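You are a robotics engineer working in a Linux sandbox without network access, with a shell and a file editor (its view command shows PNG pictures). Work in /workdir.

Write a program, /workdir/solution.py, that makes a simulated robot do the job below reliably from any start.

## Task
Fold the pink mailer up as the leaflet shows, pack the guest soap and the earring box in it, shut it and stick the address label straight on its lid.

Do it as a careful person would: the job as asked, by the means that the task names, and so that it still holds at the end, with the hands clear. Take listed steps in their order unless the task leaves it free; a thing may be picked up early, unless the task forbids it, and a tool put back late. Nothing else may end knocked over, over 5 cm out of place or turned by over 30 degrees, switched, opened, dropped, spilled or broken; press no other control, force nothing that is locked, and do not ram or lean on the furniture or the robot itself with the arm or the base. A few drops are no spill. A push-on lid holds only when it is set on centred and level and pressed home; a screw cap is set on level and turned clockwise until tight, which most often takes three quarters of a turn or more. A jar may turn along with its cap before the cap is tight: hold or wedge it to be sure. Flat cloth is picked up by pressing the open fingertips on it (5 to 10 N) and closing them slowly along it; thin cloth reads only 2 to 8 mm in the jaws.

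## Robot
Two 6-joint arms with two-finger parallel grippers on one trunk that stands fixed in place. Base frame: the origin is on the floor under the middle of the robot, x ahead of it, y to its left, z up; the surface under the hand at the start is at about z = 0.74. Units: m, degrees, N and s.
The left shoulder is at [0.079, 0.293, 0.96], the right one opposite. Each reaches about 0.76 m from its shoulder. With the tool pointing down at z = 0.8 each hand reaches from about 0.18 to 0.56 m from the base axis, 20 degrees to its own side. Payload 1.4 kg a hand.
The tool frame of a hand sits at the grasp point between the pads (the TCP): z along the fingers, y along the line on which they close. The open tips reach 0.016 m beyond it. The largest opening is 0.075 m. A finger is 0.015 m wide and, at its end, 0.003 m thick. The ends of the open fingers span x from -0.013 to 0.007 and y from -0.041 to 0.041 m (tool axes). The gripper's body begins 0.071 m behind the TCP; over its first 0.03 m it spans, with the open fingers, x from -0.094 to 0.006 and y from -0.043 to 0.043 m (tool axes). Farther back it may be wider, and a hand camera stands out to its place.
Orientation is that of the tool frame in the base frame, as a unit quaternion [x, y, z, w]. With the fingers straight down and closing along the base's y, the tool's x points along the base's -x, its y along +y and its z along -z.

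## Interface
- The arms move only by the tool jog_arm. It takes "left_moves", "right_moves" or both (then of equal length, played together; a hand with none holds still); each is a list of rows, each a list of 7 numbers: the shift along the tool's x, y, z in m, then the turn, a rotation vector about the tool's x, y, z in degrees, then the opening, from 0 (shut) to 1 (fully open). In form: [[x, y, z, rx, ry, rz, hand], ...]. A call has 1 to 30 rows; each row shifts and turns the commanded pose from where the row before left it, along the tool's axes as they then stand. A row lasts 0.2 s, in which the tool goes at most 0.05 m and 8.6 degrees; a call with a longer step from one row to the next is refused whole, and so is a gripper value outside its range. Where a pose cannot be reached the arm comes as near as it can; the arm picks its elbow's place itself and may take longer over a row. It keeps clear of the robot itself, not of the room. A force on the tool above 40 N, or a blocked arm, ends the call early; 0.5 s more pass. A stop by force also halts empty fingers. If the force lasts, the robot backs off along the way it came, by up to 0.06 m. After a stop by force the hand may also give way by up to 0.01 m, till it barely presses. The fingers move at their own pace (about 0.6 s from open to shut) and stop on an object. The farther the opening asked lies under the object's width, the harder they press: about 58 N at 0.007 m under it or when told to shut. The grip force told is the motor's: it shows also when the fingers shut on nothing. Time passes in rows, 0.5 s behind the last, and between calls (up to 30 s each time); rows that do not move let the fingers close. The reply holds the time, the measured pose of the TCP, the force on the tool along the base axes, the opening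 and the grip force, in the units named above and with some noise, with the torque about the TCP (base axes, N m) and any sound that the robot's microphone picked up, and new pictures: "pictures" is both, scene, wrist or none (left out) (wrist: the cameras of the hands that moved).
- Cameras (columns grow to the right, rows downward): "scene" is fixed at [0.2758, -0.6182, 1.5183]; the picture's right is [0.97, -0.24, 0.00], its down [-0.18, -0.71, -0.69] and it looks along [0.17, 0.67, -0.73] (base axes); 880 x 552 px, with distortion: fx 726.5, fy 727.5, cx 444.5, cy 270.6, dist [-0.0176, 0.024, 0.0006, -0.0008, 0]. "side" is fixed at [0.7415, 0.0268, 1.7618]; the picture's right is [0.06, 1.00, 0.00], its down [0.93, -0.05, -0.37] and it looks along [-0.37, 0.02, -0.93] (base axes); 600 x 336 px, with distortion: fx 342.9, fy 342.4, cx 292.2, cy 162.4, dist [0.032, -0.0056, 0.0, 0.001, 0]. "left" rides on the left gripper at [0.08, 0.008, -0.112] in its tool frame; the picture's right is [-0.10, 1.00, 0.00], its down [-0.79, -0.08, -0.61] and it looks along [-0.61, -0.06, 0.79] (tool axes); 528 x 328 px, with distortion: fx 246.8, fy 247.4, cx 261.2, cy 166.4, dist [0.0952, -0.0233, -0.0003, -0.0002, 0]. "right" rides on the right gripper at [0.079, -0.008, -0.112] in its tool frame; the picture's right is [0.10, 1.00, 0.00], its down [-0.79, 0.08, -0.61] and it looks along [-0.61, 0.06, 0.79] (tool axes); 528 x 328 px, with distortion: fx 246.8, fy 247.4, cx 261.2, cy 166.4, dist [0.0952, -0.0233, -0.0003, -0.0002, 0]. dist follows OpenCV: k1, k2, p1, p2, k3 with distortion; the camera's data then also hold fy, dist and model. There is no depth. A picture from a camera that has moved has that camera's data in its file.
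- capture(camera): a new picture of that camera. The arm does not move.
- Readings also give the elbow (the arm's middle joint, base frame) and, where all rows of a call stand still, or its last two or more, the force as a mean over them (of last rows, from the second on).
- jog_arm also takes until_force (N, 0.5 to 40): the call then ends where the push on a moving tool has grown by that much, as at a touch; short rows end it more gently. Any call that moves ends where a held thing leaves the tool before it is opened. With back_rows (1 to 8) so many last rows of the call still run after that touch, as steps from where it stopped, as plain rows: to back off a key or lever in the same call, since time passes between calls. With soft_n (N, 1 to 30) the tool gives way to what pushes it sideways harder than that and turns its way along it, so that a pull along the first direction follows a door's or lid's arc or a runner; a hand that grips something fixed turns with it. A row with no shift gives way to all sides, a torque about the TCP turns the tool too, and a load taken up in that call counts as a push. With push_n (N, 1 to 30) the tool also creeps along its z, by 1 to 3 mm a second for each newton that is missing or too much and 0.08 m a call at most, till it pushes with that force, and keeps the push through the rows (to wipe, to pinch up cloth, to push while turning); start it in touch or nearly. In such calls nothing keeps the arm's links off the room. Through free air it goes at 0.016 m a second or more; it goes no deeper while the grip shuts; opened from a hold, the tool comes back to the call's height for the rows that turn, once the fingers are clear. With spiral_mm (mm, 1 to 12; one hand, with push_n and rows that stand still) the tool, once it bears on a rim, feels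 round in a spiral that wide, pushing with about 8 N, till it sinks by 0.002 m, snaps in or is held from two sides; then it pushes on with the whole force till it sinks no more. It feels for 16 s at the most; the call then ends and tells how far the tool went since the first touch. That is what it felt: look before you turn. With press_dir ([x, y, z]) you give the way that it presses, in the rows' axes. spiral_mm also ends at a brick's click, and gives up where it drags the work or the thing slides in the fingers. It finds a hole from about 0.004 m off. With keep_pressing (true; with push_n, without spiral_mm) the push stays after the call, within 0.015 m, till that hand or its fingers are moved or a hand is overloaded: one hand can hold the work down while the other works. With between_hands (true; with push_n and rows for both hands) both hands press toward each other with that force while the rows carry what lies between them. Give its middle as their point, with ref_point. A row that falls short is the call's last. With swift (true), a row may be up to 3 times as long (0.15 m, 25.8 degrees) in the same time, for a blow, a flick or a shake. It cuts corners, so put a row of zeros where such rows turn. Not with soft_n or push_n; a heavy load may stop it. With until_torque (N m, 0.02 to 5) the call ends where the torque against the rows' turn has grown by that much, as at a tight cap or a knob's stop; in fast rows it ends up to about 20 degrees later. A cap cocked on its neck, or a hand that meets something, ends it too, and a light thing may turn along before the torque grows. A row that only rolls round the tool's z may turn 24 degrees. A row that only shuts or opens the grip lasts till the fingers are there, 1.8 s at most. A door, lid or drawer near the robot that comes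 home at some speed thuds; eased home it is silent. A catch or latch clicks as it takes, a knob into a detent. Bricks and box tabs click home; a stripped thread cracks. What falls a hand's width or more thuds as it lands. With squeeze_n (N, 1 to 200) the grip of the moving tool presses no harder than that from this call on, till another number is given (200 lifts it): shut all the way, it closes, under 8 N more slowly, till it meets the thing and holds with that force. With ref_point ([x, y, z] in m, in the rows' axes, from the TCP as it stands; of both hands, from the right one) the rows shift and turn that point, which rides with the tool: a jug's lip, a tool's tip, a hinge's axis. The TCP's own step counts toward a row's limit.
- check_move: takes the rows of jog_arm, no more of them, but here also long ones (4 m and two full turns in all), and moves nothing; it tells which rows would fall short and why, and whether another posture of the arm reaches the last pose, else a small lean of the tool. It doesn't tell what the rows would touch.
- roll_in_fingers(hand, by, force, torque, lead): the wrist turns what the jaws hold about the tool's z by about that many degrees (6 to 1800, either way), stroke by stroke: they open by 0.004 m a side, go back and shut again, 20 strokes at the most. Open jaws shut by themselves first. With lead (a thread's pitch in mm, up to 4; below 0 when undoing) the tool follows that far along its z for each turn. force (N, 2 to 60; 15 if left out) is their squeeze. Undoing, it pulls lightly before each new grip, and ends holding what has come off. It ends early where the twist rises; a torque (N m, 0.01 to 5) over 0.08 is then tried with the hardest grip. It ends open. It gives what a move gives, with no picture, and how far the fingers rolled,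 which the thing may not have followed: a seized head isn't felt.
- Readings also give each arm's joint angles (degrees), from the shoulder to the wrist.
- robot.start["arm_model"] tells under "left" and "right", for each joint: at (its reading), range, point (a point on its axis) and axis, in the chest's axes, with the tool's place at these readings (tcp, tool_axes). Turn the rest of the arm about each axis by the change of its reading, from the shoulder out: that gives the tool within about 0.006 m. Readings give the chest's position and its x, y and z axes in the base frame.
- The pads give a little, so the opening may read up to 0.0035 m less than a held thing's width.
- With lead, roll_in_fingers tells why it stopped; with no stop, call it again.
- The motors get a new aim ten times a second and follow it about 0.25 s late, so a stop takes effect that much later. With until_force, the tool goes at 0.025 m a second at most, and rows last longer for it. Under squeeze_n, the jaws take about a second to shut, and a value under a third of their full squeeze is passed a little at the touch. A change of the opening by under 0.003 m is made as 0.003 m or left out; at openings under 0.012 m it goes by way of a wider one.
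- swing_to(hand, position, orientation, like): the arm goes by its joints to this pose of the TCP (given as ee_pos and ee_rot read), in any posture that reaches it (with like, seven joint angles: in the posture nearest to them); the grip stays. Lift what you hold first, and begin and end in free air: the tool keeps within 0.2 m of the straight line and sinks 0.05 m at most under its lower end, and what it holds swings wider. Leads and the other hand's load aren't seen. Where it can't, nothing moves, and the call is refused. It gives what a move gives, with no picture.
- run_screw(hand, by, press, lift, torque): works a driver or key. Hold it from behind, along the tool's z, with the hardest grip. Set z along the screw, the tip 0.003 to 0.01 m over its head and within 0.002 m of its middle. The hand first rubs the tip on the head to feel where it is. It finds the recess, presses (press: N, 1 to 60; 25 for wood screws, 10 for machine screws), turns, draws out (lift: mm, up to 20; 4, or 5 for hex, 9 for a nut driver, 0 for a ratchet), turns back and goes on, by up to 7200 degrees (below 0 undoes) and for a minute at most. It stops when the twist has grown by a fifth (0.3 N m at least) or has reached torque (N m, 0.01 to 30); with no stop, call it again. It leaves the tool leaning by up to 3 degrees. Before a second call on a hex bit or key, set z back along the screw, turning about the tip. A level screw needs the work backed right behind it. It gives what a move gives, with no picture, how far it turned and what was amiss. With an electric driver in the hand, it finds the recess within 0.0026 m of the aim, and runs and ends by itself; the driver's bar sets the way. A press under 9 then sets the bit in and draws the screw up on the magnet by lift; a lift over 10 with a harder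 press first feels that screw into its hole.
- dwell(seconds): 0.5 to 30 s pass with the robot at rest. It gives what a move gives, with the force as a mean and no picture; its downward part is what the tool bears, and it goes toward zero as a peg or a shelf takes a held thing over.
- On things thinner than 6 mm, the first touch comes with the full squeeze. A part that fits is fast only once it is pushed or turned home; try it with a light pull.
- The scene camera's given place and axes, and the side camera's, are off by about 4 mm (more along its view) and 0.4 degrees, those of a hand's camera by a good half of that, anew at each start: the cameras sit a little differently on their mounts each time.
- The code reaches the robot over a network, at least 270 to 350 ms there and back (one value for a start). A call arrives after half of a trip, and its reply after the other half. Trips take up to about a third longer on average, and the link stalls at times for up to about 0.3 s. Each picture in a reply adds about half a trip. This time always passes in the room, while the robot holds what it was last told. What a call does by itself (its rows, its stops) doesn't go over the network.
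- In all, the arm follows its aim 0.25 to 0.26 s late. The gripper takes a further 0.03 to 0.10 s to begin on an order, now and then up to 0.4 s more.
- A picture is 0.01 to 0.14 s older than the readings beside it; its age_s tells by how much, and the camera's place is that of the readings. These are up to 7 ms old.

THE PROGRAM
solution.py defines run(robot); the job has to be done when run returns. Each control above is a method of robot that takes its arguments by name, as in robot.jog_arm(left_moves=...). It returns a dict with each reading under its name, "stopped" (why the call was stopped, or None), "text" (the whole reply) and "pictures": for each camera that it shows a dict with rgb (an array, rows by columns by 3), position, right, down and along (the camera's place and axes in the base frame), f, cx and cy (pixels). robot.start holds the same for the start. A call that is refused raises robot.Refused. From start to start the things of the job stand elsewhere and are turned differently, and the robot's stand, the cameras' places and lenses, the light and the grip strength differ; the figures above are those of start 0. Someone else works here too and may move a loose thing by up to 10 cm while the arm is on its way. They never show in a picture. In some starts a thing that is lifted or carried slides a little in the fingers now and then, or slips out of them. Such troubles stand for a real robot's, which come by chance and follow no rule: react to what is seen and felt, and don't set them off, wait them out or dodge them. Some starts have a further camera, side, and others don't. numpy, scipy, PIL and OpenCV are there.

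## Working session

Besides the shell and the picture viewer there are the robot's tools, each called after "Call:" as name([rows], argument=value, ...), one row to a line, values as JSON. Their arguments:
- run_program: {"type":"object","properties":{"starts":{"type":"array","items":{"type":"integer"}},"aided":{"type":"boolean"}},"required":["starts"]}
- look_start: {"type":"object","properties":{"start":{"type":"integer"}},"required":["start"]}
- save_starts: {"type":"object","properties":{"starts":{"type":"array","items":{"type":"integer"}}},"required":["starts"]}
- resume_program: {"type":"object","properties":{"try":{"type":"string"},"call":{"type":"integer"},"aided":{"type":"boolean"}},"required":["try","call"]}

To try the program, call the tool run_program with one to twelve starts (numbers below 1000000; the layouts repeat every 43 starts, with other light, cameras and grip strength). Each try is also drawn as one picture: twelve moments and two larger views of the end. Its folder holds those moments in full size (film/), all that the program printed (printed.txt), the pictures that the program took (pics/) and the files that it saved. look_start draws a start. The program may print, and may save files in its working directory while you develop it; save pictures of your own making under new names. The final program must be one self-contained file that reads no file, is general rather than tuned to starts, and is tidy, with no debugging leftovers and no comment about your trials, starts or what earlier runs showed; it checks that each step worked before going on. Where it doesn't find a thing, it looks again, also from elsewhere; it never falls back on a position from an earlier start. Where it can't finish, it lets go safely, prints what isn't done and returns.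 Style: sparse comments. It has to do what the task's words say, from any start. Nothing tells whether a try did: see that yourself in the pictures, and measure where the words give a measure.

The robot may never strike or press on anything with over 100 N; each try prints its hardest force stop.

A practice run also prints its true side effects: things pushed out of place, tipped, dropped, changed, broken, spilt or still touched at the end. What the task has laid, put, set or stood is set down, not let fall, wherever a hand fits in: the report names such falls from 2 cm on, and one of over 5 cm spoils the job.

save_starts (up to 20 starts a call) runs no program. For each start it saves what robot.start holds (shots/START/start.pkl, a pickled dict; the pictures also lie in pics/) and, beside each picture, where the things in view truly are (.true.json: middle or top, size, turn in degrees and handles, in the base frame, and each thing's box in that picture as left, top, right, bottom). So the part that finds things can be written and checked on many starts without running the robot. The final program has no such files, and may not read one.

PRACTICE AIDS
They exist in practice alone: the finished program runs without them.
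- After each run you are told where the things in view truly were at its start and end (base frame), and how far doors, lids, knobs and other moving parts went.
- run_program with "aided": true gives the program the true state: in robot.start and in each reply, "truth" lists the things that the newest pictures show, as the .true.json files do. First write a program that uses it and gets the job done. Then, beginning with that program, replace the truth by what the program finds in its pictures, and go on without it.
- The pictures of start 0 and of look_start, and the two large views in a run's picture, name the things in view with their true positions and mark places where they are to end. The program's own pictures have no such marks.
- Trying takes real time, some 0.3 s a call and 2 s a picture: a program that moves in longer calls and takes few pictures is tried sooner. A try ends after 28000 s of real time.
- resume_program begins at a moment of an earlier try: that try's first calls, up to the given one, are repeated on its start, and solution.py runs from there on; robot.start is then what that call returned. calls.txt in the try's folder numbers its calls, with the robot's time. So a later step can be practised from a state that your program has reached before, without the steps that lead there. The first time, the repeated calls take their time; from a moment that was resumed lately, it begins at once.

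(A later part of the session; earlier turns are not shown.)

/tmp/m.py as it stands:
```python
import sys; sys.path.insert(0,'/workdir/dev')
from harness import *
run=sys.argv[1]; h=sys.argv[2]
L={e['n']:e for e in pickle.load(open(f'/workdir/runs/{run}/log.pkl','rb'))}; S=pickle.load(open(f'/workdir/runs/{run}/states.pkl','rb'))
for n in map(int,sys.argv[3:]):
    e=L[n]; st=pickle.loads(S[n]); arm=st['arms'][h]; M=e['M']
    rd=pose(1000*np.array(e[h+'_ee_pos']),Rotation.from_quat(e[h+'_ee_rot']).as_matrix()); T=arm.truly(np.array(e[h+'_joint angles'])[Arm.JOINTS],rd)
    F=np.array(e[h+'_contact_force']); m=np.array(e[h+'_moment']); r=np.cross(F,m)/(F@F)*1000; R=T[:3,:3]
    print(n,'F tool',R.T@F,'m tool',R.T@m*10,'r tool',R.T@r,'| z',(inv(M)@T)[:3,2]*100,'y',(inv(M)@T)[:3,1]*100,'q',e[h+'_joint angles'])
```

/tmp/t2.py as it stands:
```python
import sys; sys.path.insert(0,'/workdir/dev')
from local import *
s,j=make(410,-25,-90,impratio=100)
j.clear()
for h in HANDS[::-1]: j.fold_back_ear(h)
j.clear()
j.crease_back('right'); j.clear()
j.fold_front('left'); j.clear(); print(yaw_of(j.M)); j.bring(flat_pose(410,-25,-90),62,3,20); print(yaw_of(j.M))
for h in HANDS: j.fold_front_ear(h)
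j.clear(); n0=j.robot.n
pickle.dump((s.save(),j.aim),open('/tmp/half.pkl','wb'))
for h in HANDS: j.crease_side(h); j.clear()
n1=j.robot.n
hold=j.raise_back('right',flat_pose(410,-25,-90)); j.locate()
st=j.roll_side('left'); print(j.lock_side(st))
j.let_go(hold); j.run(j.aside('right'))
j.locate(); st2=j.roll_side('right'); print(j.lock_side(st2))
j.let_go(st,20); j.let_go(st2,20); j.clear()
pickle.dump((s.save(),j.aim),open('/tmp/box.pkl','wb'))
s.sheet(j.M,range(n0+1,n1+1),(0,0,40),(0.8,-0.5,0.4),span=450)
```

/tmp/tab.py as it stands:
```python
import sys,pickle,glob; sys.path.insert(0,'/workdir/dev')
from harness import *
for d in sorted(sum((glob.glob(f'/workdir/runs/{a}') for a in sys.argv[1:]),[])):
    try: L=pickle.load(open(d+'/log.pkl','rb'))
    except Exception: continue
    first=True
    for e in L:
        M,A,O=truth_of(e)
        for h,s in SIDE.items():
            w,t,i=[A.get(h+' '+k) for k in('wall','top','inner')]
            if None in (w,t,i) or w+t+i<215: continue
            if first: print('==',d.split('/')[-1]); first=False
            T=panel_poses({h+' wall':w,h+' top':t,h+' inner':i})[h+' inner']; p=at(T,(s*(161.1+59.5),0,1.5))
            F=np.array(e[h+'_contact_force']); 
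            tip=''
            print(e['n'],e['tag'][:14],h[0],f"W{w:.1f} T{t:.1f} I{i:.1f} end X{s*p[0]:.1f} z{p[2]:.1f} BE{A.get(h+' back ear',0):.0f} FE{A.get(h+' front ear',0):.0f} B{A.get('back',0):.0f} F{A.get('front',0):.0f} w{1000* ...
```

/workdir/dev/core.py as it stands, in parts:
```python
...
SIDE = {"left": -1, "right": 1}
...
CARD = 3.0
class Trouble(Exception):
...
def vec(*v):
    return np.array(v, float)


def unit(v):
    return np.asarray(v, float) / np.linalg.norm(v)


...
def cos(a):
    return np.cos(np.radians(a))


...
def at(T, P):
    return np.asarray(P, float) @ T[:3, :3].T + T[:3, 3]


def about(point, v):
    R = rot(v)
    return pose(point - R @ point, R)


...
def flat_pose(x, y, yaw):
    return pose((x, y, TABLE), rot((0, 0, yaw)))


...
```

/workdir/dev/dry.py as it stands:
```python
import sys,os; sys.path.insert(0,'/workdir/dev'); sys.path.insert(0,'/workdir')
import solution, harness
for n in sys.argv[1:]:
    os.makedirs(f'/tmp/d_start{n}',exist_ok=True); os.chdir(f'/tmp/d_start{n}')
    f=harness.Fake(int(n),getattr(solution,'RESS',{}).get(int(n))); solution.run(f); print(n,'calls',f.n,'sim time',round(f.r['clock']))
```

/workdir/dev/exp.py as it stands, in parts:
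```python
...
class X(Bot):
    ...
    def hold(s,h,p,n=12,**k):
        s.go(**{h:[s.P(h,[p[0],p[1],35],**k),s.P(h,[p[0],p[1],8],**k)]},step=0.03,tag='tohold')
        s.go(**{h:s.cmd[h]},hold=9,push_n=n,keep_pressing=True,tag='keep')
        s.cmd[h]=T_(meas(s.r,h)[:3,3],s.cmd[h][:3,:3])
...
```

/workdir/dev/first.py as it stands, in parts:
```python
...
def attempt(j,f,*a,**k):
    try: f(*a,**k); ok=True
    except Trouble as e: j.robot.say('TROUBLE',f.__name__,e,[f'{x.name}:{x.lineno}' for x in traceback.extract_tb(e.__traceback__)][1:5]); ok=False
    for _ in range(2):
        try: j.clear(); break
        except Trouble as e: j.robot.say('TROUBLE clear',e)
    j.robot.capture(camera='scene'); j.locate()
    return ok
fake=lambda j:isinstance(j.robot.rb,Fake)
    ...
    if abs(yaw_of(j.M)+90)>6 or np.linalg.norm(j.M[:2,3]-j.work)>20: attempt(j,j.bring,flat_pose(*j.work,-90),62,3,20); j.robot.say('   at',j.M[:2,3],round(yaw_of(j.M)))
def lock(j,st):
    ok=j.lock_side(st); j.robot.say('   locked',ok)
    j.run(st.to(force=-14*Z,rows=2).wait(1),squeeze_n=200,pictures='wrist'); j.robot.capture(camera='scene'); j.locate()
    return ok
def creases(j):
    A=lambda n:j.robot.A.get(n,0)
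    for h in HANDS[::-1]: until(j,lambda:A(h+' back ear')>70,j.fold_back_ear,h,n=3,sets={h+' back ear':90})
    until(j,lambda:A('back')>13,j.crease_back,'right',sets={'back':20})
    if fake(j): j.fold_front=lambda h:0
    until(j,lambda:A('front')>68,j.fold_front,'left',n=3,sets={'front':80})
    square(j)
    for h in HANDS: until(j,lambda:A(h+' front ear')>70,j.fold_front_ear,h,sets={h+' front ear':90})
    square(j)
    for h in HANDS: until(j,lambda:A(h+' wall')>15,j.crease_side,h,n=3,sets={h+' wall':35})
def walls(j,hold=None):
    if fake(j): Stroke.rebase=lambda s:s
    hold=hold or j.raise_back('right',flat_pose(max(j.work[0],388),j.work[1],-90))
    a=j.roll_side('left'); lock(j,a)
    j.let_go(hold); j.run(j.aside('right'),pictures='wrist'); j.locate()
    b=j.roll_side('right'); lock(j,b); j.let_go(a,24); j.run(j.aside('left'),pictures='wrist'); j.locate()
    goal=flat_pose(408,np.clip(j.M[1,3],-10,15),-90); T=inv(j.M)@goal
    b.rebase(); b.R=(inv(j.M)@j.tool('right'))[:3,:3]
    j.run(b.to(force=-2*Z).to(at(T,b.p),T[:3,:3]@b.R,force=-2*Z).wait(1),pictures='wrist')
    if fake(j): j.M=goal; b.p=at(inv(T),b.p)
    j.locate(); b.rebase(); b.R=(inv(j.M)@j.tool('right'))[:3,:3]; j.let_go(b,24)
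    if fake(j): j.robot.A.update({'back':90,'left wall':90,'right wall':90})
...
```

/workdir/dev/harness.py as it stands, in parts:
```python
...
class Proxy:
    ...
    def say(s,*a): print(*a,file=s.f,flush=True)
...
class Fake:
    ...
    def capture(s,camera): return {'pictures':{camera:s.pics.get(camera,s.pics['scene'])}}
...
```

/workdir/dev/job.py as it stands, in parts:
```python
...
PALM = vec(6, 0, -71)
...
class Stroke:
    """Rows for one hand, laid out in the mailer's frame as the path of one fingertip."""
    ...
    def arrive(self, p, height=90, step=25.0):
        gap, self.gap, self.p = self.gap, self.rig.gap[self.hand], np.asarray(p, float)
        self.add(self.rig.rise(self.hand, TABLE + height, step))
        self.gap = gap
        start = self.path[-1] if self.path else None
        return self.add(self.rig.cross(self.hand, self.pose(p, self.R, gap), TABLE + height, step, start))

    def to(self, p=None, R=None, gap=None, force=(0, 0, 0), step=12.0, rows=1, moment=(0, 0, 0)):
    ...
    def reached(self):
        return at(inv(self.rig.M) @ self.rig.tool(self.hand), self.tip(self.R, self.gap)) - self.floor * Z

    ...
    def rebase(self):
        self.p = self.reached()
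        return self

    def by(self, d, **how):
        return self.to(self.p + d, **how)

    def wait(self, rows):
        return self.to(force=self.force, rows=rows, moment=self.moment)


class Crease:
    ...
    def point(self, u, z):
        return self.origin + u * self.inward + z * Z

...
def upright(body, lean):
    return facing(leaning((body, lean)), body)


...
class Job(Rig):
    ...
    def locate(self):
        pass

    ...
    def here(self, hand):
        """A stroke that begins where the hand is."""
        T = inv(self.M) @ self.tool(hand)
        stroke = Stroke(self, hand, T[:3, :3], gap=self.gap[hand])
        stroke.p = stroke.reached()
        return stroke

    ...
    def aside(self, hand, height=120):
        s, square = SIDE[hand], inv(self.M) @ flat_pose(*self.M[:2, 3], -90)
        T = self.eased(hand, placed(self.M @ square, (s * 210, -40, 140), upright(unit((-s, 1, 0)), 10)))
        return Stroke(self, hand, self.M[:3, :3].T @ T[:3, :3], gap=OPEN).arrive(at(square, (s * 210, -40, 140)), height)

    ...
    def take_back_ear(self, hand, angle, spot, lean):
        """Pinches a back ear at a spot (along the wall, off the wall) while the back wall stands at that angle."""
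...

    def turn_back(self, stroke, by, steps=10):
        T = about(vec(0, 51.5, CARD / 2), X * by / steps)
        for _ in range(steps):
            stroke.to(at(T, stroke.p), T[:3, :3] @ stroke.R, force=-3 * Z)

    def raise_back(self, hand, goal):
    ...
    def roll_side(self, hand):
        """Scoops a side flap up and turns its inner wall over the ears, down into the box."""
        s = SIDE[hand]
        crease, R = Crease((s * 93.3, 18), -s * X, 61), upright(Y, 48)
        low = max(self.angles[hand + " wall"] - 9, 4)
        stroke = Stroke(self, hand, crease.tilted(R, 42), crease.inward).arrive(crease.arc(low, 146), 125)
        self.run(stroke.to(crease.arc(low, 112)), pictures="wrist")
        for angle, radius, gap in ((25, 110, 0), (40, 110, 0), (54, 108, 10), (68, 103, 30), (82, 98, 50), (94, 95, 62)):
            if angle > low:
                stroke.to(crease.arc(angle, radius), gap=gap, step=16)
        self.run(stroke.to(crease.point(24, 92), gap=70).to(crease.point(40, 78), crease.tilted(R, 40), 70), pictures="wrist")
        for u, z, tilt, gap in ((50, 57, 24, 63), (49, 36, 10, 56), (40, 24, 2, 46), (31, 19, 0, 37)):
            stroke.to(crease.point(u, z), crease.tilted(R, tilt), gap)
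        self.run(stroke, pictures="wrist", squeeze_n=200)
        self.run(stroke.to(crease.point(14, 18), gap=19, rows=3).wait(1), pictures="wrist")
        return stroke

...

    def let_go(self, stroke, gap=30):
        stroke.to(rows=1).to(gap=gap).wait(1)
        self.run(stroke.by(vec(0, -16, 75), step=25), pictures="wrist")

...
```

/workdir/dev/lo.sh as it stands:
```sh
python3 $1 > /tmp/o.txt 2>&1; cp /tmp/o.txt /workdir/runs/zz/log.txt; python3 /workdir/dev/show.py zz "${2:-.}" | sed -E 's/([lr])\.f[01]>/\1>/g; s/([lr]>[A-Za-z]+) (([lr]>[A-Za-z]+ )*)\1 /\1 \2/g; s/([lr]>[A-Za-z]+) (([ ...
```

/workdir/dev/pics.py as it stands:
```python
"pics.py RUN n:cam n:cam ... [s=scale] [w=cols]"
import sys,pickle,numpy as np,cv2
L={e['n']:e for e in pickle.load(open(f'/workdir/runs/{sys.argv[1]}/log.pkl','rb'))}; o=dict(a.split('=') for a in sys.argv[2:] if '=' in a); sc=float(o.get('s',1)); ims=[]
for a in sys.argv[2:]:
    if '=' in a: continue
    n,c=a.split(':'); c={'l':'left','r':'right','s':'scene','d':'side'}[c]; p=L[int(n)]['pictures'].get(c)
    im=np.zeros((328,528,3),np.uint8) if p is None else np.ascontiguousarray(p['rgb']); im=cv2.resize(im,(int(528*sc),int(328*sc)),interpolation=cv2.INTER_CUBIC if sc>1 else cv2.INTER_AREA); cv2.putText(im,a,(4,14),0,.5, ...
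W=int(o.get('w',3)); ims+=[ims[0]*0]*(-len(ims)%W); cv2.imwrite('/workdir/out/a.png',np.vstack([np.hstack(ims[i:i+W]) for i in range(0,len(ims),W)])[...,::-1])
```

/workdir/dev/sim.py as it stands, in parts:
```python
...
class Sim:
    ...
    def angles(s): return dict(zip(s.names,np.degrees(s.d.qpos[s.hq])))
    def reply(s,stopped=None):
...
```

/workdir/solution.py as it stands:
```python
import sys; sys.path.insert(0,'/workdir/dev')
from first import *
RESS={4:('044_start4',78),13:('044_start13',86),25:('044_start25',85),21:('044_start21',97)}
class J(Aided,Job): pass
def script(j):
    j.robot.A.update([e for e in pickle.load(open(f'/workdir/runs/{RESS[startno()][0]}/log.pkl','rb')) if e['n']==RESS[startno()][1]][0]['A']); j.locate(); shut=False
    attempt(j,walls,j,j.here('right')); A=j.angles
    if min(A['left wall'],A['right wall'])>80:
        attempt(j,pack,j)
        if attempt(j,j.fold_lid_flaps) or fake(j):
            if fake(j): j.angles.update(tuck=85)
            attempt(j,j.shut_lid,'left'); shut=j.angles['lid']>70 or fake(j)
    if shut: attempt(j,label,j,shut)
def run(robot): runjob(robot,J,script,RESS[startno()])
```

```bash
cd /workdir && python - <<'E'
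s=open('dev/job.py').read()
s=s.replace('''    def turn_back(self, stroke, by, steps=10):
        T = about(vec(0, 51.5, CARD / 2), X * by / steps)
        for _ in range(steps):
            stroke.to(at(T, stroke.p), T[:3, :3] @ stroke.R, force=-3 * Z)
''','''    def turn_back(self, stroke, by, steps=10, force=3):
        T = about(vec(0, 51.5, CARD / 2), X * by / steps)
        for _ in range(steps):
            stroke.to(at(T, stroke.p), T[:3, :3] @ stroke.R, force=-force * Z)

    def trim_back(self, stroke):
        """Leaves the lid leaning back a little, so that its wings stay clear of the side flaps."""
        for _ in range(4):
            lack = 87 - self.angles["back"] - max(self.angles["lid"], 0) / 2
            if abs(lack) < 1.7:
                return
            self.turn_back(stroke, np.clip(1.2 * lack, -8, 15), 2, 14)
            self.run(stroke.wait(1), pictures="wrist")
            self.locate()
''')
open('dev/job.py','w').write(s)
s=open('dev/first.py').read()
s=s.replace("    a=j.roll_side('left'); lock(j,a)","    if not fake(j): j.trim_back(hold)\n    a=j.roll_side('left')\n    if not fake(j) and j.robot.A['left wall']<80: raise Trouble('sweep failed')\n    lock(j,a)")
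open('dev/first.py','w').write(s)
s=open('solution.py').read()
s=s.replace("attempt(j,walls,j,j.here('right'))","hold=j.here('right'); hold.force=-14*Z; attempt(j,walls,j,hold)")
open('solution.py','w').write(s)
E
export OMP_NUM_THREADS=1; python dev/dry.py 4 2>&1 | tail -2
```

```text
call 175 clearance (31, 'finger', 'tip', 1)
4 calls 181 sim time 294
```

Call:
resume_program(try="044_start4", call=78, aided=true)

```text
start 4: the program ran to its end; ended at 293 s after 14 calls; force stops 1, the hardest at 42 N; side effects: none; picture: runs/046_start4/film.png
truly, at the start (base frame, m): pink mailer middle [0.468, 0.057, 0.741], turned -105.0 degrees; guest soap middle [0.55, 0.389, 0.749], turned 145.0 degrees; pink mailer inside top [0.472, 0.056, 0.743], turned -105.0 degrees; earring box middle [0.404, 0.296, 0.749], turned -113.0 degrees; address label middle [0.543, -0.255, 0.815], turned -104.0 degrees; pink mailer left front ear middle [0.418, 0.186, 0.741], turned to -0.0 degrees (shut 90.0, open 0.0); pink mailer right front ear middle [0.362, -0.031, 0.741], turned to -0.0 degrees (shut 90.0, open 0.0); pink mailer front wall middle [0.389, 0.078, 0.741], turned to 0.0 degrees (shut 90.0, open 0.0); pink mailer left outer wall middle [0.499, 0.177, 0.741], turned to -0.0 degrees (shut 90.0, open 0.0); pink mailer left wall top middle [0.508, 0.21, 0.741], turned to -0.0 degrees (shut 90.0, open 0.0); pink mailer left inner wall middle [0.516, 0.242, 0.741], turned to -0.0 degrees (shut 90.0, open 0.0); pink mailer right inner wall middle [0.42, -0.127, 0.741], turned to -0.0 degrees (shut 90.0, open 0.0); pink mailer right wall top middle [0.429, -0.095, 0.741], turned to -0.0 degrees (shut 90.0, open 0.0); pink mailer right outer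 wall middle [0.437, -0.063, 0.741], turned to -0.0 degrees (shut 90.0, open 0.0); pink mailer left back ear middle [0.574, 0.146, 0.741], turned to 0.0 degrees (shut 90.0, open 0.0); pink mailer right back ear middle [0.518, -0.072, 0.741], turned to 0.0 degrees (shut 90.0, open 0.0)
truly, at the end (base frame, m): pink mailer middle [0.493, 0.031, 0.792], turned -92.0 degrees; guest soap middle [0.55, 0.389, 0.749], turned 145.0 degrees; pink mailer inside top [0.495, 0.031, 0.789], turned -92.0 degrees; earring box middle [0.404, 0.296, 0.749], turned -113.0 degrees; address label middle [0.543, -0.255, 0.815], turned -104.0 degrees; pink mailer right wall top middle [0.52, -0.119, 0.797], turned to 0.4 degrees (shut 90.0, open 0.0); pink mailer right outer wall middle [0.504, -0.089, 0.795], turned to 30.6 degrees (shut 90.0, open 0.0); pink mailer right inner wall middle [0.536, -0.148, 0.8], turned to 0.6 degrees (shut 90.0, open 0.0); pink mailer right front ear middle [0.516, -0.058, 0.83], turned to 95.2 degrees (shut 90.0, open 0.0); pink mailer left front ear middle [0.522, 0.12, 0.83], turned to 89.5 degrees (shut 90.0, open 0.0); pink mailer left outer wall middle [0.526, 0.123, 0.797], turned to 89.7 degrees (shut 90.0, open 0.0); pink mailer left inner wall middle [0.528, 0.116, 0.797], turned to 104.8 degrees (shut 90.0, open 0.0); pink mailer right back ear middle [0.527, -0.059, 0.764], turned to 92.2 degrees (shut 90.0, open 0.0); pink mailer left back ear middle [0.533, 0.12, 0.764], turned to 89.7 degrees (shut 90.0, open 0.0); pink mailer front wall middle [0.514, 0.03, 0.852], turned to 81.6 degrees (shut 90.0, open 0.0); label feeder middle [0.591, -0.267, 0.777], turned -104.0 degrees
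truly, parts that move: pink mailer left front ear turns from 90 (shut) to 0 (open) degrees: -0 at the start, -0 to 91.1 on the way, 89.5 at the end; pink mailer right front ear turns from 90 (shut) to 0 (open) degrees: -0 at the start, -0 to 95.3 on the way, 95.2 at the end; pink mailer front wall turns from 90 (shut) to 0 (open) degrees: 0 at the start, 0 to 81.6 on the way, 81.6 at the end; pink mailer left outer wall turns from 90 (shut) to 0 (open) degrees: -0 at the start, -0 to 90.5 on the way, 89.7 at the end; pink mailer left wall top turns from 90 (shut) to 0 (open) degrees: -0 at the start, -0 to 77.4 on the way, 74.3 at the end; pink mailer left inner wall turns from 90 (shut) to 0 (open) degrees: -0 at the start, -0 to 110.4 on the way, 104.8 at the end; pink mailer right inner wall turns from 90 (shut) to 0 (open) degrees: -0 at the start, -0 to 1.1 on the way, 0.6 at the end; pink mailer right wall top turns from 90 (shut) to 0 (open) degrees: -0 at the start, -0 to 1 on the way, 0.4 at the end
```

```bash
cd /workdir; cut -c1-230 runs/046_start4/log.txt | sed -E 's/ (RI=1|RT=1|LI=1|LT=1|RWg=0|LWg=0|L=0)( |$)/ /g' | head -60
```

```text
79 260s trim_back:363 r[91.1 25.8 40.1] F[ 2 -4 11] w2.0 M(-1,-5,-1) B=86 F=78 LT=1 RBE=90 RFE=95 RT=1 RW=34 
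80 265s roll_side:396 l[-195.6   21.8   49.7] F[ 0 -1  2] w0.0 M(-1,-5,-1) B=86 LT=1 LW=34 RBE=90 RFE=95 RT=1 RW=34 
81 269s roll_side:400 l[-81.3  24.8  63.3] F[-2 -3  4] w69.8 M(-1,-5,-1) LBE=92 LFE=91 LI=14 LT=54 LW=90 RBE=90 RFE=95 RW=34 
82 273s roll_side:403 l[-76.2  29.5  28.5] F[-1 -1  3] w35.7 M(0,-5,-1) LBE=93 LFE=91 LI=76 LT=72 LW=89 RBE=90 RFE=95 RT=1 RW=34 
83 275s roll_side:404 l[-85.7  27.8  25. ] F[0 0 0] w18.8 M(0,-6,0) LBE=91 LFE=90 LI=100 LT=68 LW=90 RBE=91 RFE=95 RT=1 RW=34 
84 277s lock_side:414 l[-87.   24.5  17.4] F[ -3 -14  29] w18.9 M(0,-6,0) LBE=90 LFE=89 LI=99 LT=70 LW=89 RBE=90 RFE=95 RT=1 RW=34 
85 280s lock_side:417 l[-88.8  22.7  17.6] F[-4 -1 17] w9.0 M(0,-6,0) LBE=90 LFE=90 LI=110 LT=70 LW=90 RBE=91 RFE=95 RT=1 RW=34 
86 282s lock_side:417 l[-90.3  20.2  13.6] F[-3 -2 27] w9.2 M(0,-6,0) LBE=90 LFE=90 LI=109 LT=71 LW=90 RBE=90 RFE=95 RT=1 RW=34 
87 284s lock_side:417 l[-91.4  19.2  10.5] F[-4 -6 34] w8.4 M(0,-6,0) LBE=90 LFE=90 LI=108 LT=72 LW=90 RBE=90 RFE=95 RT=1 RW=34 
88 286s lock_side:417 l[-90.4  24.9  17.8] F[-4 -9 21] w9.3 M(0,-6,0) LBE=90 LFE=90 LI=103 LT=77 LW=90 RBE=90 RFE=95 RT=1 RW=34 STOP row 3 (left hand): the force on the tool passed its limit at 42 
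TROUBLE walls stopped in row 3 (left hand): the force on the tool passed its limit at 42 N (the readings are from after the stop); the commanded pose is now the measured one ['walls:45', 'lock:26', 'lock_side:417', 'run:164']
89 290s clear:190 l[-206.7  -46.8  136.2] F[0 0 0] w75.0 r[200.9 -17.1 149.8] F[ 0  0 -3] w74.9 M(-9,62,0,t81) F=82 LBE=90 LFE=90 LI=105 LT=74 LW=90 RBE=92 RFE=95 RT=0 RW=31 !! heard: thud
90 291s settle:573 l[-205.7  -46.1  139.8] F[ 0  3 -1] w75.0 r[200.9 -17.3 149.9] F[ 0  0 -2] w74.9 M(-9,62,0,t81) F=82 LBE=90 LFE=90 LI=105 LT=74 LW=90 RBE=92 RFE=95 RT=0 RW=31
91 292s settle:573 l[-205.5  -46.9  140.7] F[1 4 0] w75.0 r[201.  -17.4 149.6] F[-1  0  0] w74.9 M(-9,62,0,t81) F=82 LBE=90 LFE=90 LI=105 LT=74 LW=90 RBE=92 RFE=95 RT=0 RW=31
92 292s attempt:10 M(-0,-5,-1,t81) F=82 LBE=90 LFE=90 LI=105 LW=90 RBE=92 RFE=95 RT=0 RW=31
wall 204
```

```bash
cd /workdir && python /tmp/m.py 046_start4 left 83 84 85 86 87 88 | cut -c1-150; python /tmp/tab.py '046_*' | head -20; python dev/pics.py 046_start4 83:l 84:l 85:l 86:l 87:l 88:l
```

```text
83 F tool [ 0.1  0.3 -0.4] m tool [ 0.4 -0.6 -0.5] r tool [-145.3  -48.8  -68.1] | z [  0.1  75.9 -65.1] y [-100.    -0.9   -1.3] q [31.9, 32.4, 0.0, 
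84 F tool [-13.    2.5 -29.5] m tool [-1.2  8.5 -0.7] r tool [ 23.8   2.5 -10.3] | z [  0.4  75.3 -65.8] y [-100.    -0.4   -1. ] q [31.8, 33.6, 0.0, 
85 F tool [-12.    3.6 -12.5] m tool [ 8.2  8.1 -1. ] r tool [ 31.1 -36.5 -40.5] | z [  0.1  74.9 -66.2] y [-100.     0.4    0.2] q [31.8, 33.2, 0.0, 
86 F tool [-18.1   3.  -19.6] m tool [ 2.3 11.8 -0.8] r tool [ 31.8  -8.2 -30.6] | z [ -0.5  74.1 -67.1] y [-100.    -0.     0.7] q [31.8, 33.6, 0.0, 
87 F tool [-20.5   4.3 -27.3] m tool [ 4.9 17.3 -1.7] r tool [ 39.3 -14.1 -31.7] | z [ -0.4  73.7 -67.6] y [-100.     0.3    0.9] q [31.7, 34.1, 0.0, 
88 F tool [-10.4   4.1 -20.4] m tool [-0.3 12.7 -1.5] r tool [ 46.8  -1.8 -24.1] | z [ -0.9  75.6 -65.4] y [-100.    -1.     0.3] q [31.7, 33.5, 0.0, 
== 046_start4
82 roll_side:403 l W89.1 T72.0 I76.3 end X55.8 z14.6 BE93 FE91 B0 F0 w35.7 g1 Fz3 
83 roll_side:404 l W89.6 T67.8 I100.5 end X75.0 z6.9 BE91 FE90 B0 F0 w18.8 g1 Fz0 
84 lock_side:414 l W89.1 T70.5 I98.9 end X76.0 z6.6 BE90 FE89 B0 F0 w18.9 g2 Fz29 
85 lock_side:417 l W89.9 T69.6 I110.4 end X86.9 z5.4 BE90 FE90 B0 F0 w9.0 g24 Fz17 
86 lock_side:417 l W89.9 T70.9 I109.1 end X86.9 z5.2 BE90 FE90 B0 F0 w9.2 g8 Fz27 
87 lock_side:417 l W89.9 T71.6 I108.5 end X87.0 z5.2 BE90 FE90 B0 F0 w8.4 g60 Fz34 
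88 lock_side:417 l W89.7 T77.4 I102.8 end X86.9 z4.5 BE90 FE90 B0 F0 w9.3 g7 Fz21 
89 clear:190 l W89.7 T74.3 I104.8 end X85.8 z4.9 BE90 FE90 B0 F82 w75.0 g0 Fz0 thud
90 settle:573 l W89.7 T74.3 I104.8 end X85.8 z4.9 BE90 FE90 B0 F82 w75.0 g0 Fz-1 
91 settle:573 l W89.7 T74.3 I104.8 end X85.8 z4.9 BE90 FE90 B0 F82 w75.0 g0 Fz-0 
```

View /workdir/out/a.png

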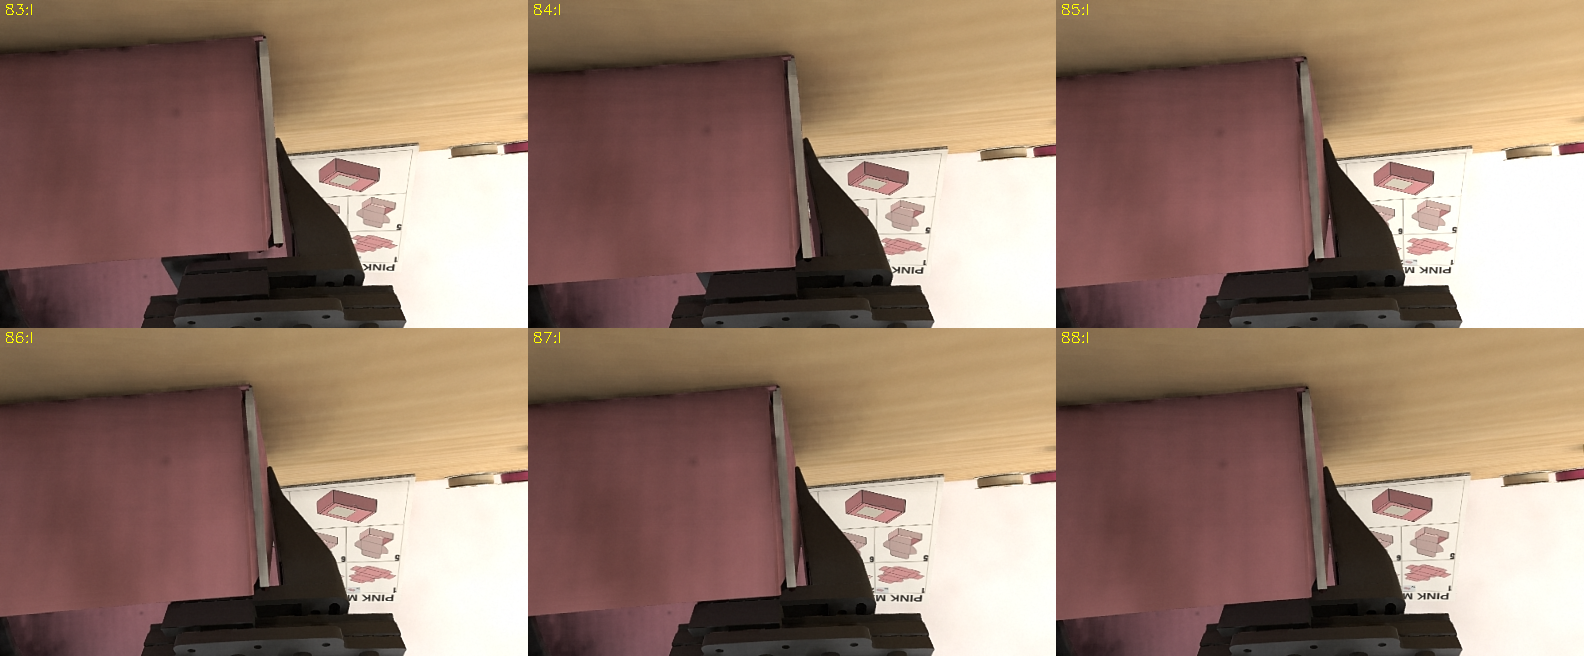

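```bash
cd /workdir && python - <<'E'
s=open('dev/job.py').read()
a=s.index('''        self.run(stroke.to(crease.point(14, 18), gap=19, rows=3)'''); b=s.index("    def let_go(self, stroke")
s=s[:a]+'''        self.run(stroke.to(crease.point(4, 18), gap=0, rows=4).wait(2), pictures="wrist")
        stroke.finger = 0
        self.run(stroke.rebase().to(force=-12 * Z, rows=2), pictures="wrist")
        return stroke

    def push_front(self, hand, holder):
        """Pushes the front wall upright; the other hand's pinch on the ears then keeps it there."""
        s, out = SIDE[hand], 50 * cos(min(self.angles["front"], 88))
        R = upright(unit((-0.25 * s, 1, 0)), 42)
        stroke = Stroke(self, hand, R).arrive((s * 45, -68 - out, 50), 105)
        self.run(stroke.to((s * 45, -55 - out, 50)), pictures="wrist")
        for push in (12, 20):
            stroke.to((s * 45, -54, 50), force=push * Y - 2 * Z, rows=3).wait(1)
            self.run(stroke, holder.to(force=-14 * Z - (push - 6) * Y, rows=3), pictures="wrist")
        self.run(stroke.to((s * 45, -62, 50), rows=2).by(vec(0, -18, 12)), holder.to(force=-12 * Z, rows=2), pictures="wrist")

    def clicked(self):
        return "click" in str(self.reply.get("heard", ""))

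    def lock_side(self, stroke):
        """Eases the pinch and slides down till the palm presses the rolled edge and its tab clicks home."""
        stroke.bears, locked = PALM, False
        for force, squeeze in ((17, 7), (22, 7), (12, 200), (24, 7), (24, 7)):
            stroke.p[2] = stroke.reached()[2]
            self.run(stroke.to(force=-force * Z, rows=2).wait(3), squeeze_n=squeeze, pictures="wrist")
            if self.clicked():
                locked = True
                break
        stroke.p[2] = stroke.reached()[2]
        self.run(stroke.to(force=-12 * Z, rows=2).wait(2), squeeze_n=200, pictures="wrist")
        return locked

'''+s[b:]
open('dev/job.py','w').write(s)
s=open('dev/first.py').read()
a=s.index("def lock(j,st):"); b=s.index("def creases(j)")
s=s[:a]+'''def lock(j,st):
    ok=j.lock_side(st); j.robot.say('   locked',ok); j.robot.capture(camera='scene'); j.locate()
    return ok
'''+s[b:]
s=s.replace('''    lock(j,a)
    j.let_go(hold); j.run(j.aside('right'),pictures='wrist'); j.locate()
    b=j.roll_side('right'); lock(j,b); j.let_go(a,24)''','''    j.let_go(hold); j.locate(); a.rebase(); j.push_front('right',a); j.robot.capture(camera='scene'); j.locate()
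    b=j.roll_side('right'); lock(j,b); a.rebase(); lock(j,a); j.let_go(a,24)''')
open('dev/first.py','w').write(s)
s=open('/tmp/t2.py').read()
s=s.replace('''st=j.roll_side('left'); print(j.lock_side(st))
j.let_go(hold); j.run(j.aside('right'))
j.locate(); st2=j.roll_side('right'); print(j.lock_side(st2))''','''j.trim_back(hold); st=j.roll_side('left'); j.let_go(hold); j.locate(); st.rebase(); j.push_front('right',st)
j.locate(); st2=j.roll_side('right'); print(j.lock_side(st2)); st.rebase(); print(j.lock_side(st))''')
open('/tmp/t2.py','w').write(s)
E
export OMP_NUM_THREADS=1; python dev/dry.py 4 2>&1 | tail -5;  grep -n "TROUBLE\|Error" /tmp/d_start4/log.txt; sh dev/lo.sh /tmp/t2.py | tail -26 | cut -c1-200
```

```text
call 172 clearance (24, 'finger', 'body', 7)
call 173 clearance (31, 'finger', 'body', 0)
call 175 clearance (25, 'tip', 'body', 0)
call 176 clearance (31, 'finger', 'tip', 1)
4 calls 182 sim time 295
49 176s take_back_ear:348 r[90 58 49] F[2 1 0] w2 M(-0,-1,0)  l>LBE r>RBE B=35
50 178s raise_back:374 l[-86 43 101] F[0 0 0] w36 M(-1,-11,0,t4)  l>LBE r>RBE B=27
51 183s raise_back:376 l[-199 -66 140] F[0 0 0] w75 r[90 27 41] F[0 1 13] w2 M(3,-18,3)  r>RBE B=69
52 188s raise_back:380 r[83 22 44] F[1 -4 26] w2 M(-6,-10,1,t3)  r.cam>table r>RBE r>RFE NEAR (28, 'right', 'BASE', 8) B=82 F=80 RFE=92
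53 191s raise_back:384 r[101 84 40] F[-4 -1 10] w2 M(9,53,-1)  r.cam>table r>RBE r>RFE NEAR (29, 'right', 'BASE', 0) RBE=88 RFE=90
54 192s raise_back:386 r[90 34 40] F[0 3 16] w2 M(-0,-1,0)  r>RBE r>RFE RBE=90 RFE=92
55 195s trim_back:363 r[60 26 64] F[37 -48 160] w2 M(-18,-25,14,t11)  r.cam>table r>RBE r>RFE FORCE 175 B=72 F=78 RBE=93 RFE=90
Traceback (most recent call last):
  File "/tmp/t2.py", line 15, in <module>
    j.trim_back(hold); st=j.roll_side('left'); j.let_go(hold); j.locate(); st.rebase(); j.push_front('right',st)
    ~~~~~~~~~~~^^^^^^
  File "/workdir/dev/job.py", line 362, in trim_back
    self.turn_back(stroke, np.clip(1.2 * lack, -8, 15), 2, 14)
    ~~~~~~~~~~~~~~^^^^^^^^^^^^^^^^^^^^^^^^^^^^^^^^^^^^^^^^^^^^
  File "/workdir/dev/job.py", line 354, in turn_back
    stroke.to(at(T, stroke.p), T[:3, :3] @ stroke.R, force=-force * Z)
    ~~~~~~~~~^^^^^^^^^^^^^^^^^^^^^^^^^^^^^^^^^^^^^^^^^^^^^^^^^^^^^^^^^
  File "/workdir/dev/job.py", line 47, in to
    bend = arm.joints_for(self.pose(p, R, gap)) - arm.joints_for(self.pose(p0, R0, gap0))
           ~~~~~~~~~~~~~~^^^^^^^^^^^^^^^^^^^^^^
  File "/workdir/dev/core.py", line 320, in joints_for
    q = self.solve(T, near) - self.error
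        ~~~~~~~~~~^^^^^^^^^
  File "/workdir/dev/core.py", line 316, in solve
    raise Unreachable("a pose is out of reach")
core.Unreachable: a pose is out of reach
```

Call:
resume_program(try="044_start4", call=78, aided=true)

```text
start 4: the program ran to its end; ended at 352 s after 37 calls; force stops 0; side effects: none; picture: runs/047_start4/film.png
truly, at the start (base frame, m): pink mailer middle [0.468, 0.057, 0.741], turned -105.0 degrees; guest soap middle [0.55, 0.389, 0.749], turned 145.0 degrees; pink mailer inside top [0.472, 0.056, 0.743], turned -105.0 degrees; earring box middle [0.404, 0.296, 0.749], turned -113.0 degrees; address label middle [0.543, -0.255, 0.815], turned -104.0 degrees; pink mailer left front ear middle [0.418, 0.186, 0.741], turned to -0.0 degrees (shut 90.0, open 0.0); pink mailer right front ear middle [0.362, -0.031, 0.741], turned to -0.0 degrees (shut 90.0, open 0.0); pink mailer front wall middle [0.389, 0.078, 0.741], turned to 0.0 degrees (shut 90.0, open 0.0); pink mailer left outer wall middle [0.499, 0.177, 0.741], turned to -0.0 degrees (shut 90.0, open 0.0); pink mailer left wall top middle [0.508, 0.21, 0.741], turned to -0.0 degrees (shut 90.0, open 0.0); pink mailer left inner wall middle [0.516, 0.242, 0.741], turned to -0.0 degrees (shut 90.0, open 0.0); pink mailer right inner wall middle [0.42, -0.127, 0.741], turned to -0.0 degrees (shut 90.0, open 0.0); pink mailer right wall top middle [0.429, -0.095, 0.741], turned to -0.0 degrees (shut 90.0, open 0.0); pink mailer right outer wall middle [0.437, -0.063, 0.741], turned to -0.0 degrees (shut 90.0, open 0.0); pink mailer left back ear middle [0.574, 0.146, 0.741], turned to 0.0 degrees (shut 90.0, open 0.0); pink mailer right back ear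 middle [0.518, -0.072, 0.741], turned to 0.0 degrees (shut 90.0, open 0.0)
truly, at the end (base frame, m): pink mailer middle [0.406, 0.02, 0.741], turned -90.0 degrees; guest soap middle [0.55, 0.389, 0.749], turned 145.0 degrees; pink mailer inside top [0.41, 0.02, 0.743], turned -90.0 degrees; earring box middle [0.404, 0.296, 0.749], turned -113.0 degrees; address label middle [0.543, -0.255, 0.815], turned -104.0 degrees; pink mailer left wall top middle [0.406, 0.151, 0.793], turned to 38.1 degrees (shut 90.0, open 0.0); pink mailer left inner wall middle [0.406, 0.124, 0.807], turned to 68.2 degrees (shut 90.0, open 0.0); pink mailer left lid wing middle [0.474, 0.124, 0.851], turned to 0.0 degrees (shut 90.0, open 0.0); pink mailer right lid wing middle [0.474, -0.085, 0.851], turned to 0.0 degrees (shut 90.0, open 0.0); pink mailer right wall top middle [0.406, -0.071, 0.804], turned to 71.6 degrees (shut 90.0, open 0.0); pink mailer left outer wall middle [0.406, 0.132, 0.765], turned to 51.2 degrees (shut 90.0, open 0.0); pink mailer left front ear middle [0.374, 0.11, 0.773], turned to 89.4 degrees (shut 90.0, open 0.0); pink mailer right front ear middle [0.374, -0.07, 0.773], turned to 89.5 degrees (shut 90.0, open 0.0); pink mailer right outer wall middle [0.406, -0.074, 0.772], turned to 89.8 degrees (shut 90.0, open 0.0); pink mailer right inner wall middle [0.406, -0.067, 0.775], turned to 107.3 degrees (shut 90.0, open 0.0); pink mailer left back ear middle [0.44, 0.11, 0.774], turned to 89.0 degrees (shut 90.0, open 0.0)
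truly, parts that move: pink mailer left front ear turns from 90 (shut) to 0 (open) degrees: -0 at the start, -0 to 91.1 on the way, 89.4 at the end; pink mailer right front ear turns from 90 (shut) to 0 (open) degrees: -0 at the start, -0 to 95.3 on the way, 89.5 at the end; pink mailer front wall turns from 90 (shut) to 0 (open) degrees: 0 at the start, 0 to 91.3 on the way, 84 at the end; pink mailer left outer wall turns from 90 (shut) to 0 (open) degrees: -0 at the start, -0 to 90.5 on the way, 51.2 at the end; pink mailer left wall top turns from 90 (shut) to 0 (open) degrees: -0 at the start, -0 to 72 on the way, 38.1 at the end; pink mailer left inner wall turns from 90 (shut) to 0 (open) degrees: -0 at the start, -0 to 114.4 on the way, 68.2 at the end; pink mailer right inner wall turns from 90 (shut) to 0 (open) degrees: -0 at the start, -0 to 113.1 on the way, 107.3 at the end; pink mailer right wall top turns from 90 (shut) to 0 (open) degrees: -0 at the start, -0 to 73.5 on the way, 71.6 at the end
```

```bash
cd /workdir; cat dev/show.py; python dev/show.py 047 | cut -c1-220 | head -120
```

```text
"show.py RUN [regex]: log lines with only the angles that changed"
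import sys,glob,re
for d in sorted(glob.glob(f'/workdir/runs/{sys.argv[1]}*')):
    print('==',d.split('/')[-1]); last={}; cur={}
    for l in open(d+'/log.txt'):
        l=l.rstrip(); cur.update(re.findall(r' ([A-Za-z]{1,3})=(-?\d+)',l))
        if re.match(r'\d+ \d+s',l):
            ch={k:v for k,v in sorted(cur.items()) if abs(int(v)-int(last.get(k,0)))>1}
            l=re.sub(r' [A-Za-z]{1,3}=-?\d+','',l); l=re.sub(r'(-?\d+\.\d?)(?=[ \]])',lambda m:str(round(float(m.group(1)))),l); l=re.sub(r' +\]',']',re.sub(r'\[ +','[',re.sub(' +',' ',l)))
            l=re.sub(r'[lr]\[-?2[01]\d -?\d+ 1[34]\d\] F\[[^\]]*\] w7[45] ','',l)+' '+' '.join(f'{k}={v}' for k,v in ch.items())
            if len(sys.argv)<3 or re.search(sys.argv[2],l) or 'STOP' in l or '!!' in l: print(l[:230]); last.update(ch)
        elif len(sys.argv)<3 or not l.startswith('  ') or re.search(sys.argv[2],l): print(l[:230])
== 047_start4
79 260s trim_back:363 r[91 26 40] F[2 -4 11] w2 M(-1,-5,-1) B=86 F=78 RBE=90 RFE=95 RW=34
80 265s roll_side:396 l[-196 22 50] F[0 -1 2] w0 M(-1,-5,-1) LW=34
81 269s roll_side:400 l[-81 25 63] F[-2 -3 4] w70 M(-1,-5,-1) LBE=92 LFE=91 LI=14 LT=54 LW=90
82 273s roll_side:403 l[-76 30 28] F[-1 -1 3] w36 M(0,-5,-1) LI=76 LT=72
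83 276s roll_side:404 l[-88 29 27] F[-1 0 2] w8 M(0,-6,0) LBE=90 LI=111 LT=69
84 278s roll_side:406 l[-90 29 26] F[-3 -5 12] w8 M(0,-5,-1,t1) 
85 281s let_go:438 r[87 8 110] F[0 1 -3] w30 M(1,-5,0,t1) 
86 284s push_front:414 r[46 -65 51] F[1 -3 2] w0 M(-1,-5,-1,t1) F=81
87 286s push_front:417 l[-89 28 23] F[1 3 12] w8 r[48 -42 56] F[4 -8 0] w0 M(2,4,3,t2) B=83 F=91
88 288s push_front:417 l[-91 26 21] F[1 7 13] w9 r[52 -33 60] F[3 -12 -1] w0 M(4,9,6,t3) LI=113 LT=67
89 290s push_front:418 l[-90 31 25] F[-1 0 8] w8 r[40 -74 63] F[-3 3 -3] w0 M(-0,1,1) 
90 290s walls:44 M(-0,1,1) 
91 296s roll_side:396 r[196 18 48] F[0 -2 3] w0 M(-1,-6,-1) B=81
92 300s roll_side:400 r[79 23 62] F[2 -1 4] w70 M(-2,-6,-1) RI=13 RT=56 RW=91
93 304s roll_side:403 r[73 28 29] F[2 -1 2] w37 M(-3,-6,-2) RI=78 RT=68
94 306s roll_side:404 r[88 26 24] F[-1 1 0] w8 M(-3,-6,-2) RFE=90 RI=112
95 308s roll_side:406 r[88 24 22] F[2 -2 8] w8 M(-3,-6,-1) 
96 310s lock_side:428 r[88 24 19] F[-1 0 8] w9 M(-3,-6,-1) 
97 313s lock_side:428 r[89 24 16] F[1 -6 22] w9 M(-3,-6,-1) RI=110 RT=70
98 315s lock_side:428 r[88 25 17] F[1 -5 21] w8 M(-3,-6,-1) 
99 317s lock_side:428 r[89 23 15] F[0 -2 21] w9 M(-3,-6,-1) RI=108 RT=72
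100 319s lock_side:428 r[89 23 14] F[2 -3 27] w9 M(-3,-6,-1) 
101 322s lock_side:433 r[88 25 16] F[4 -8 24] w8 M(-3,-6,-1) 
   locked False
102 322s lock:26 M(-3,-6,-1) 
103 324s lock_side:428 l[-89 29 25] F[-2 -1 11] w9 M(-1,-5,-1) 
104 327s lock_side:428 l[-90 28 23] F[-1 -2 13] w9 M(-1,-5,-1) 
105 329s lock_side:428 l[-90 31 24] F[-5 -8 14] w8 M(-1,-5,-1) 
106 331s lock_side:428 l[-91 29 21] F[0 1 13] w9 M(-1,-4,-1) 
107 333s lock_side:428 l[-91 28 17] F[0 1 11] w9 M(-1,-4,-1) 
108 335s lock_side:433 l[-89 29 17] F[-4 -7 18] w8 M(-1,-4,-1) LI=111 LT=69
   locked False
109 335s lock:26 M(-1,-4,-1) 
110 339s let_go:438 l[-86 13 90] F[0 2 -3] w24 M(-1,-5,-1) LFE=89 LI=68 LT=38 LW=52
111 342s walls:45 M(-2,-5,-1) RT=74
112 344s walls:48 r[95 3 21] F[-1 4 2] w8 M(6,-26,-1,t2) 
113 348s let_go:438 r[85 7 94] F[0 2 -3] w24 M(-2,-9,-1) F=84 RT=72
114 351s clear:190 M(-2,-9,-1) 
115 351s attempt:10 M(-1,-5,-1) 
wall 502
```

```bash
cd /workdir && python - <<'E'
s=open('dev/job.py').read()
a=s.index('''        self.run(stroke.to(crease.point(4, 18), gap=0, rows=4)'''); b=s.index("    def let_go(self, stroke")
s=s[:a]+'''        self.run(stroke.to(crease.point(13, 17), gap=19, rows=3).to(crease.point(13, 12), rows=2).wait(1), pictures="wrist")
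        self.run(stroke.to(crease.point(4, 13), gap=0, rows=2).wait(2), pictures="wrist")
        stroke.finger, stroke.bears = 0, PALM
        return stroke

    def push_front(self, hand, holder):
        """Pushes the front wall upright; the other hand's pinch on the ears then keeps it there."""
        s, out = SIDE[hand], 50 * cos(min(self.angles["front"], 88))
        R = upright(unit((-0.25 * s, 1, 0)), 42)
        stroke = Stroke(self, hand, R).arrive((s * 45, -68 - out, 48), 105).to((s * 45, -55 - out, 48))
        self.run(stroke, pictures="wrist")
        stroke.to((s * 45, -54, 48), force=14 * Y - 3 * Z, rows=3).wait(2)
        self.run(stroke, holder.to(force=-14 * Z - 6 * Y, rows=3), pictures="wrist")
        self.run(stroke.to((s * 45, -62, 48), rows=2).by(vec(0, -18, 12)), holder.to(force=-12 * Z, rows=2), pictures="wrist")

    def clicked(self):
        return "click" in str(self.reply.get("heard", ""))

    def lock_side(self, stroke):
        """Eases the pinch so that the palm presses the rolled edge down till its tab clicks home."""
        locked = self.clicked()
        for force, squeeze in ((18, 6), (23, 6), (23, 4)):
            if not locked:
                stroke.p[2] = stroke.reached()[2]
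                self.run(stroke.to(force=-force * Z, rows=2).wait(3), squeeze_n=squeeze, pictures="wrist")
                locked = self.clicked()
        stroke.p[2] = stroke.reached()[2]
        self.run(stroke.to(force=-10 * Z, rows=2).wait(2), squeeze_n=200, pictures="wrist")
        return locked or self.clicked()

'''+s[b:]
open('dev/job.py','w').write(s)
s=open('dev/first.py').read()
a=s.index("    j.let_go(hold); j.locate(); a.rebase()"); b=s.index("    goal=flat_pose(408")
s=s[:a]+'''    def press(): j.turn_back(hold,max(1,92-j.angles['back']),2,16); j.run(hold.wait(1),pictures='wrist'); j.locate()
    ok=False
    if j.angles['front']>80: press(); ok=lock(j,a)
    if not ok:
        j.let_go(hold); j.locate(); a.rebase(); j.push_front('right',a); j.robot.capture(camera='scene'); j.locate()
        B=j.angles['back'] if not fake(j) else 84
        hold,_=j.take_back_ear('right',B,(38,27),int(B-50)); j.run(a.wait(2),squeeze_n=20); press()
        if j.angles['back']<89 and not fake(j): press()
        ok=lock(j,a)
    j.let_go(hold); j.locate(); j.run(a.wait(4),squeeze_n=10); j.robot.capture(camera='scene'); j.locate(); j.run(a.wait(1),squeeze_n=200)
    b=j.roll_side('right'); lock(j,b); j.let_go(a,24); j.run(j.aside('left'),pictures='wrist'); j.locate(); b.bears=None
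'''+s[b:]
open('dev/first.py','w').write(s)
E
export OMP_NUM_THREADS=1; python dev/dry.py 4 2>&1 | tail -5;  grep -n "TROUBLE\|Error" /tmp/d_start4/log.txt
```

```text
call 173 clearance (24, 'finger', 'body', 7)
call 174 clearance (31, 'finger', 'body', 0)
call 176 clearance (25, 'tip', 'body', 0)
call 177 clearance (31, 'finger', 'tip', 1)
4 calls 183 sim time 296
```

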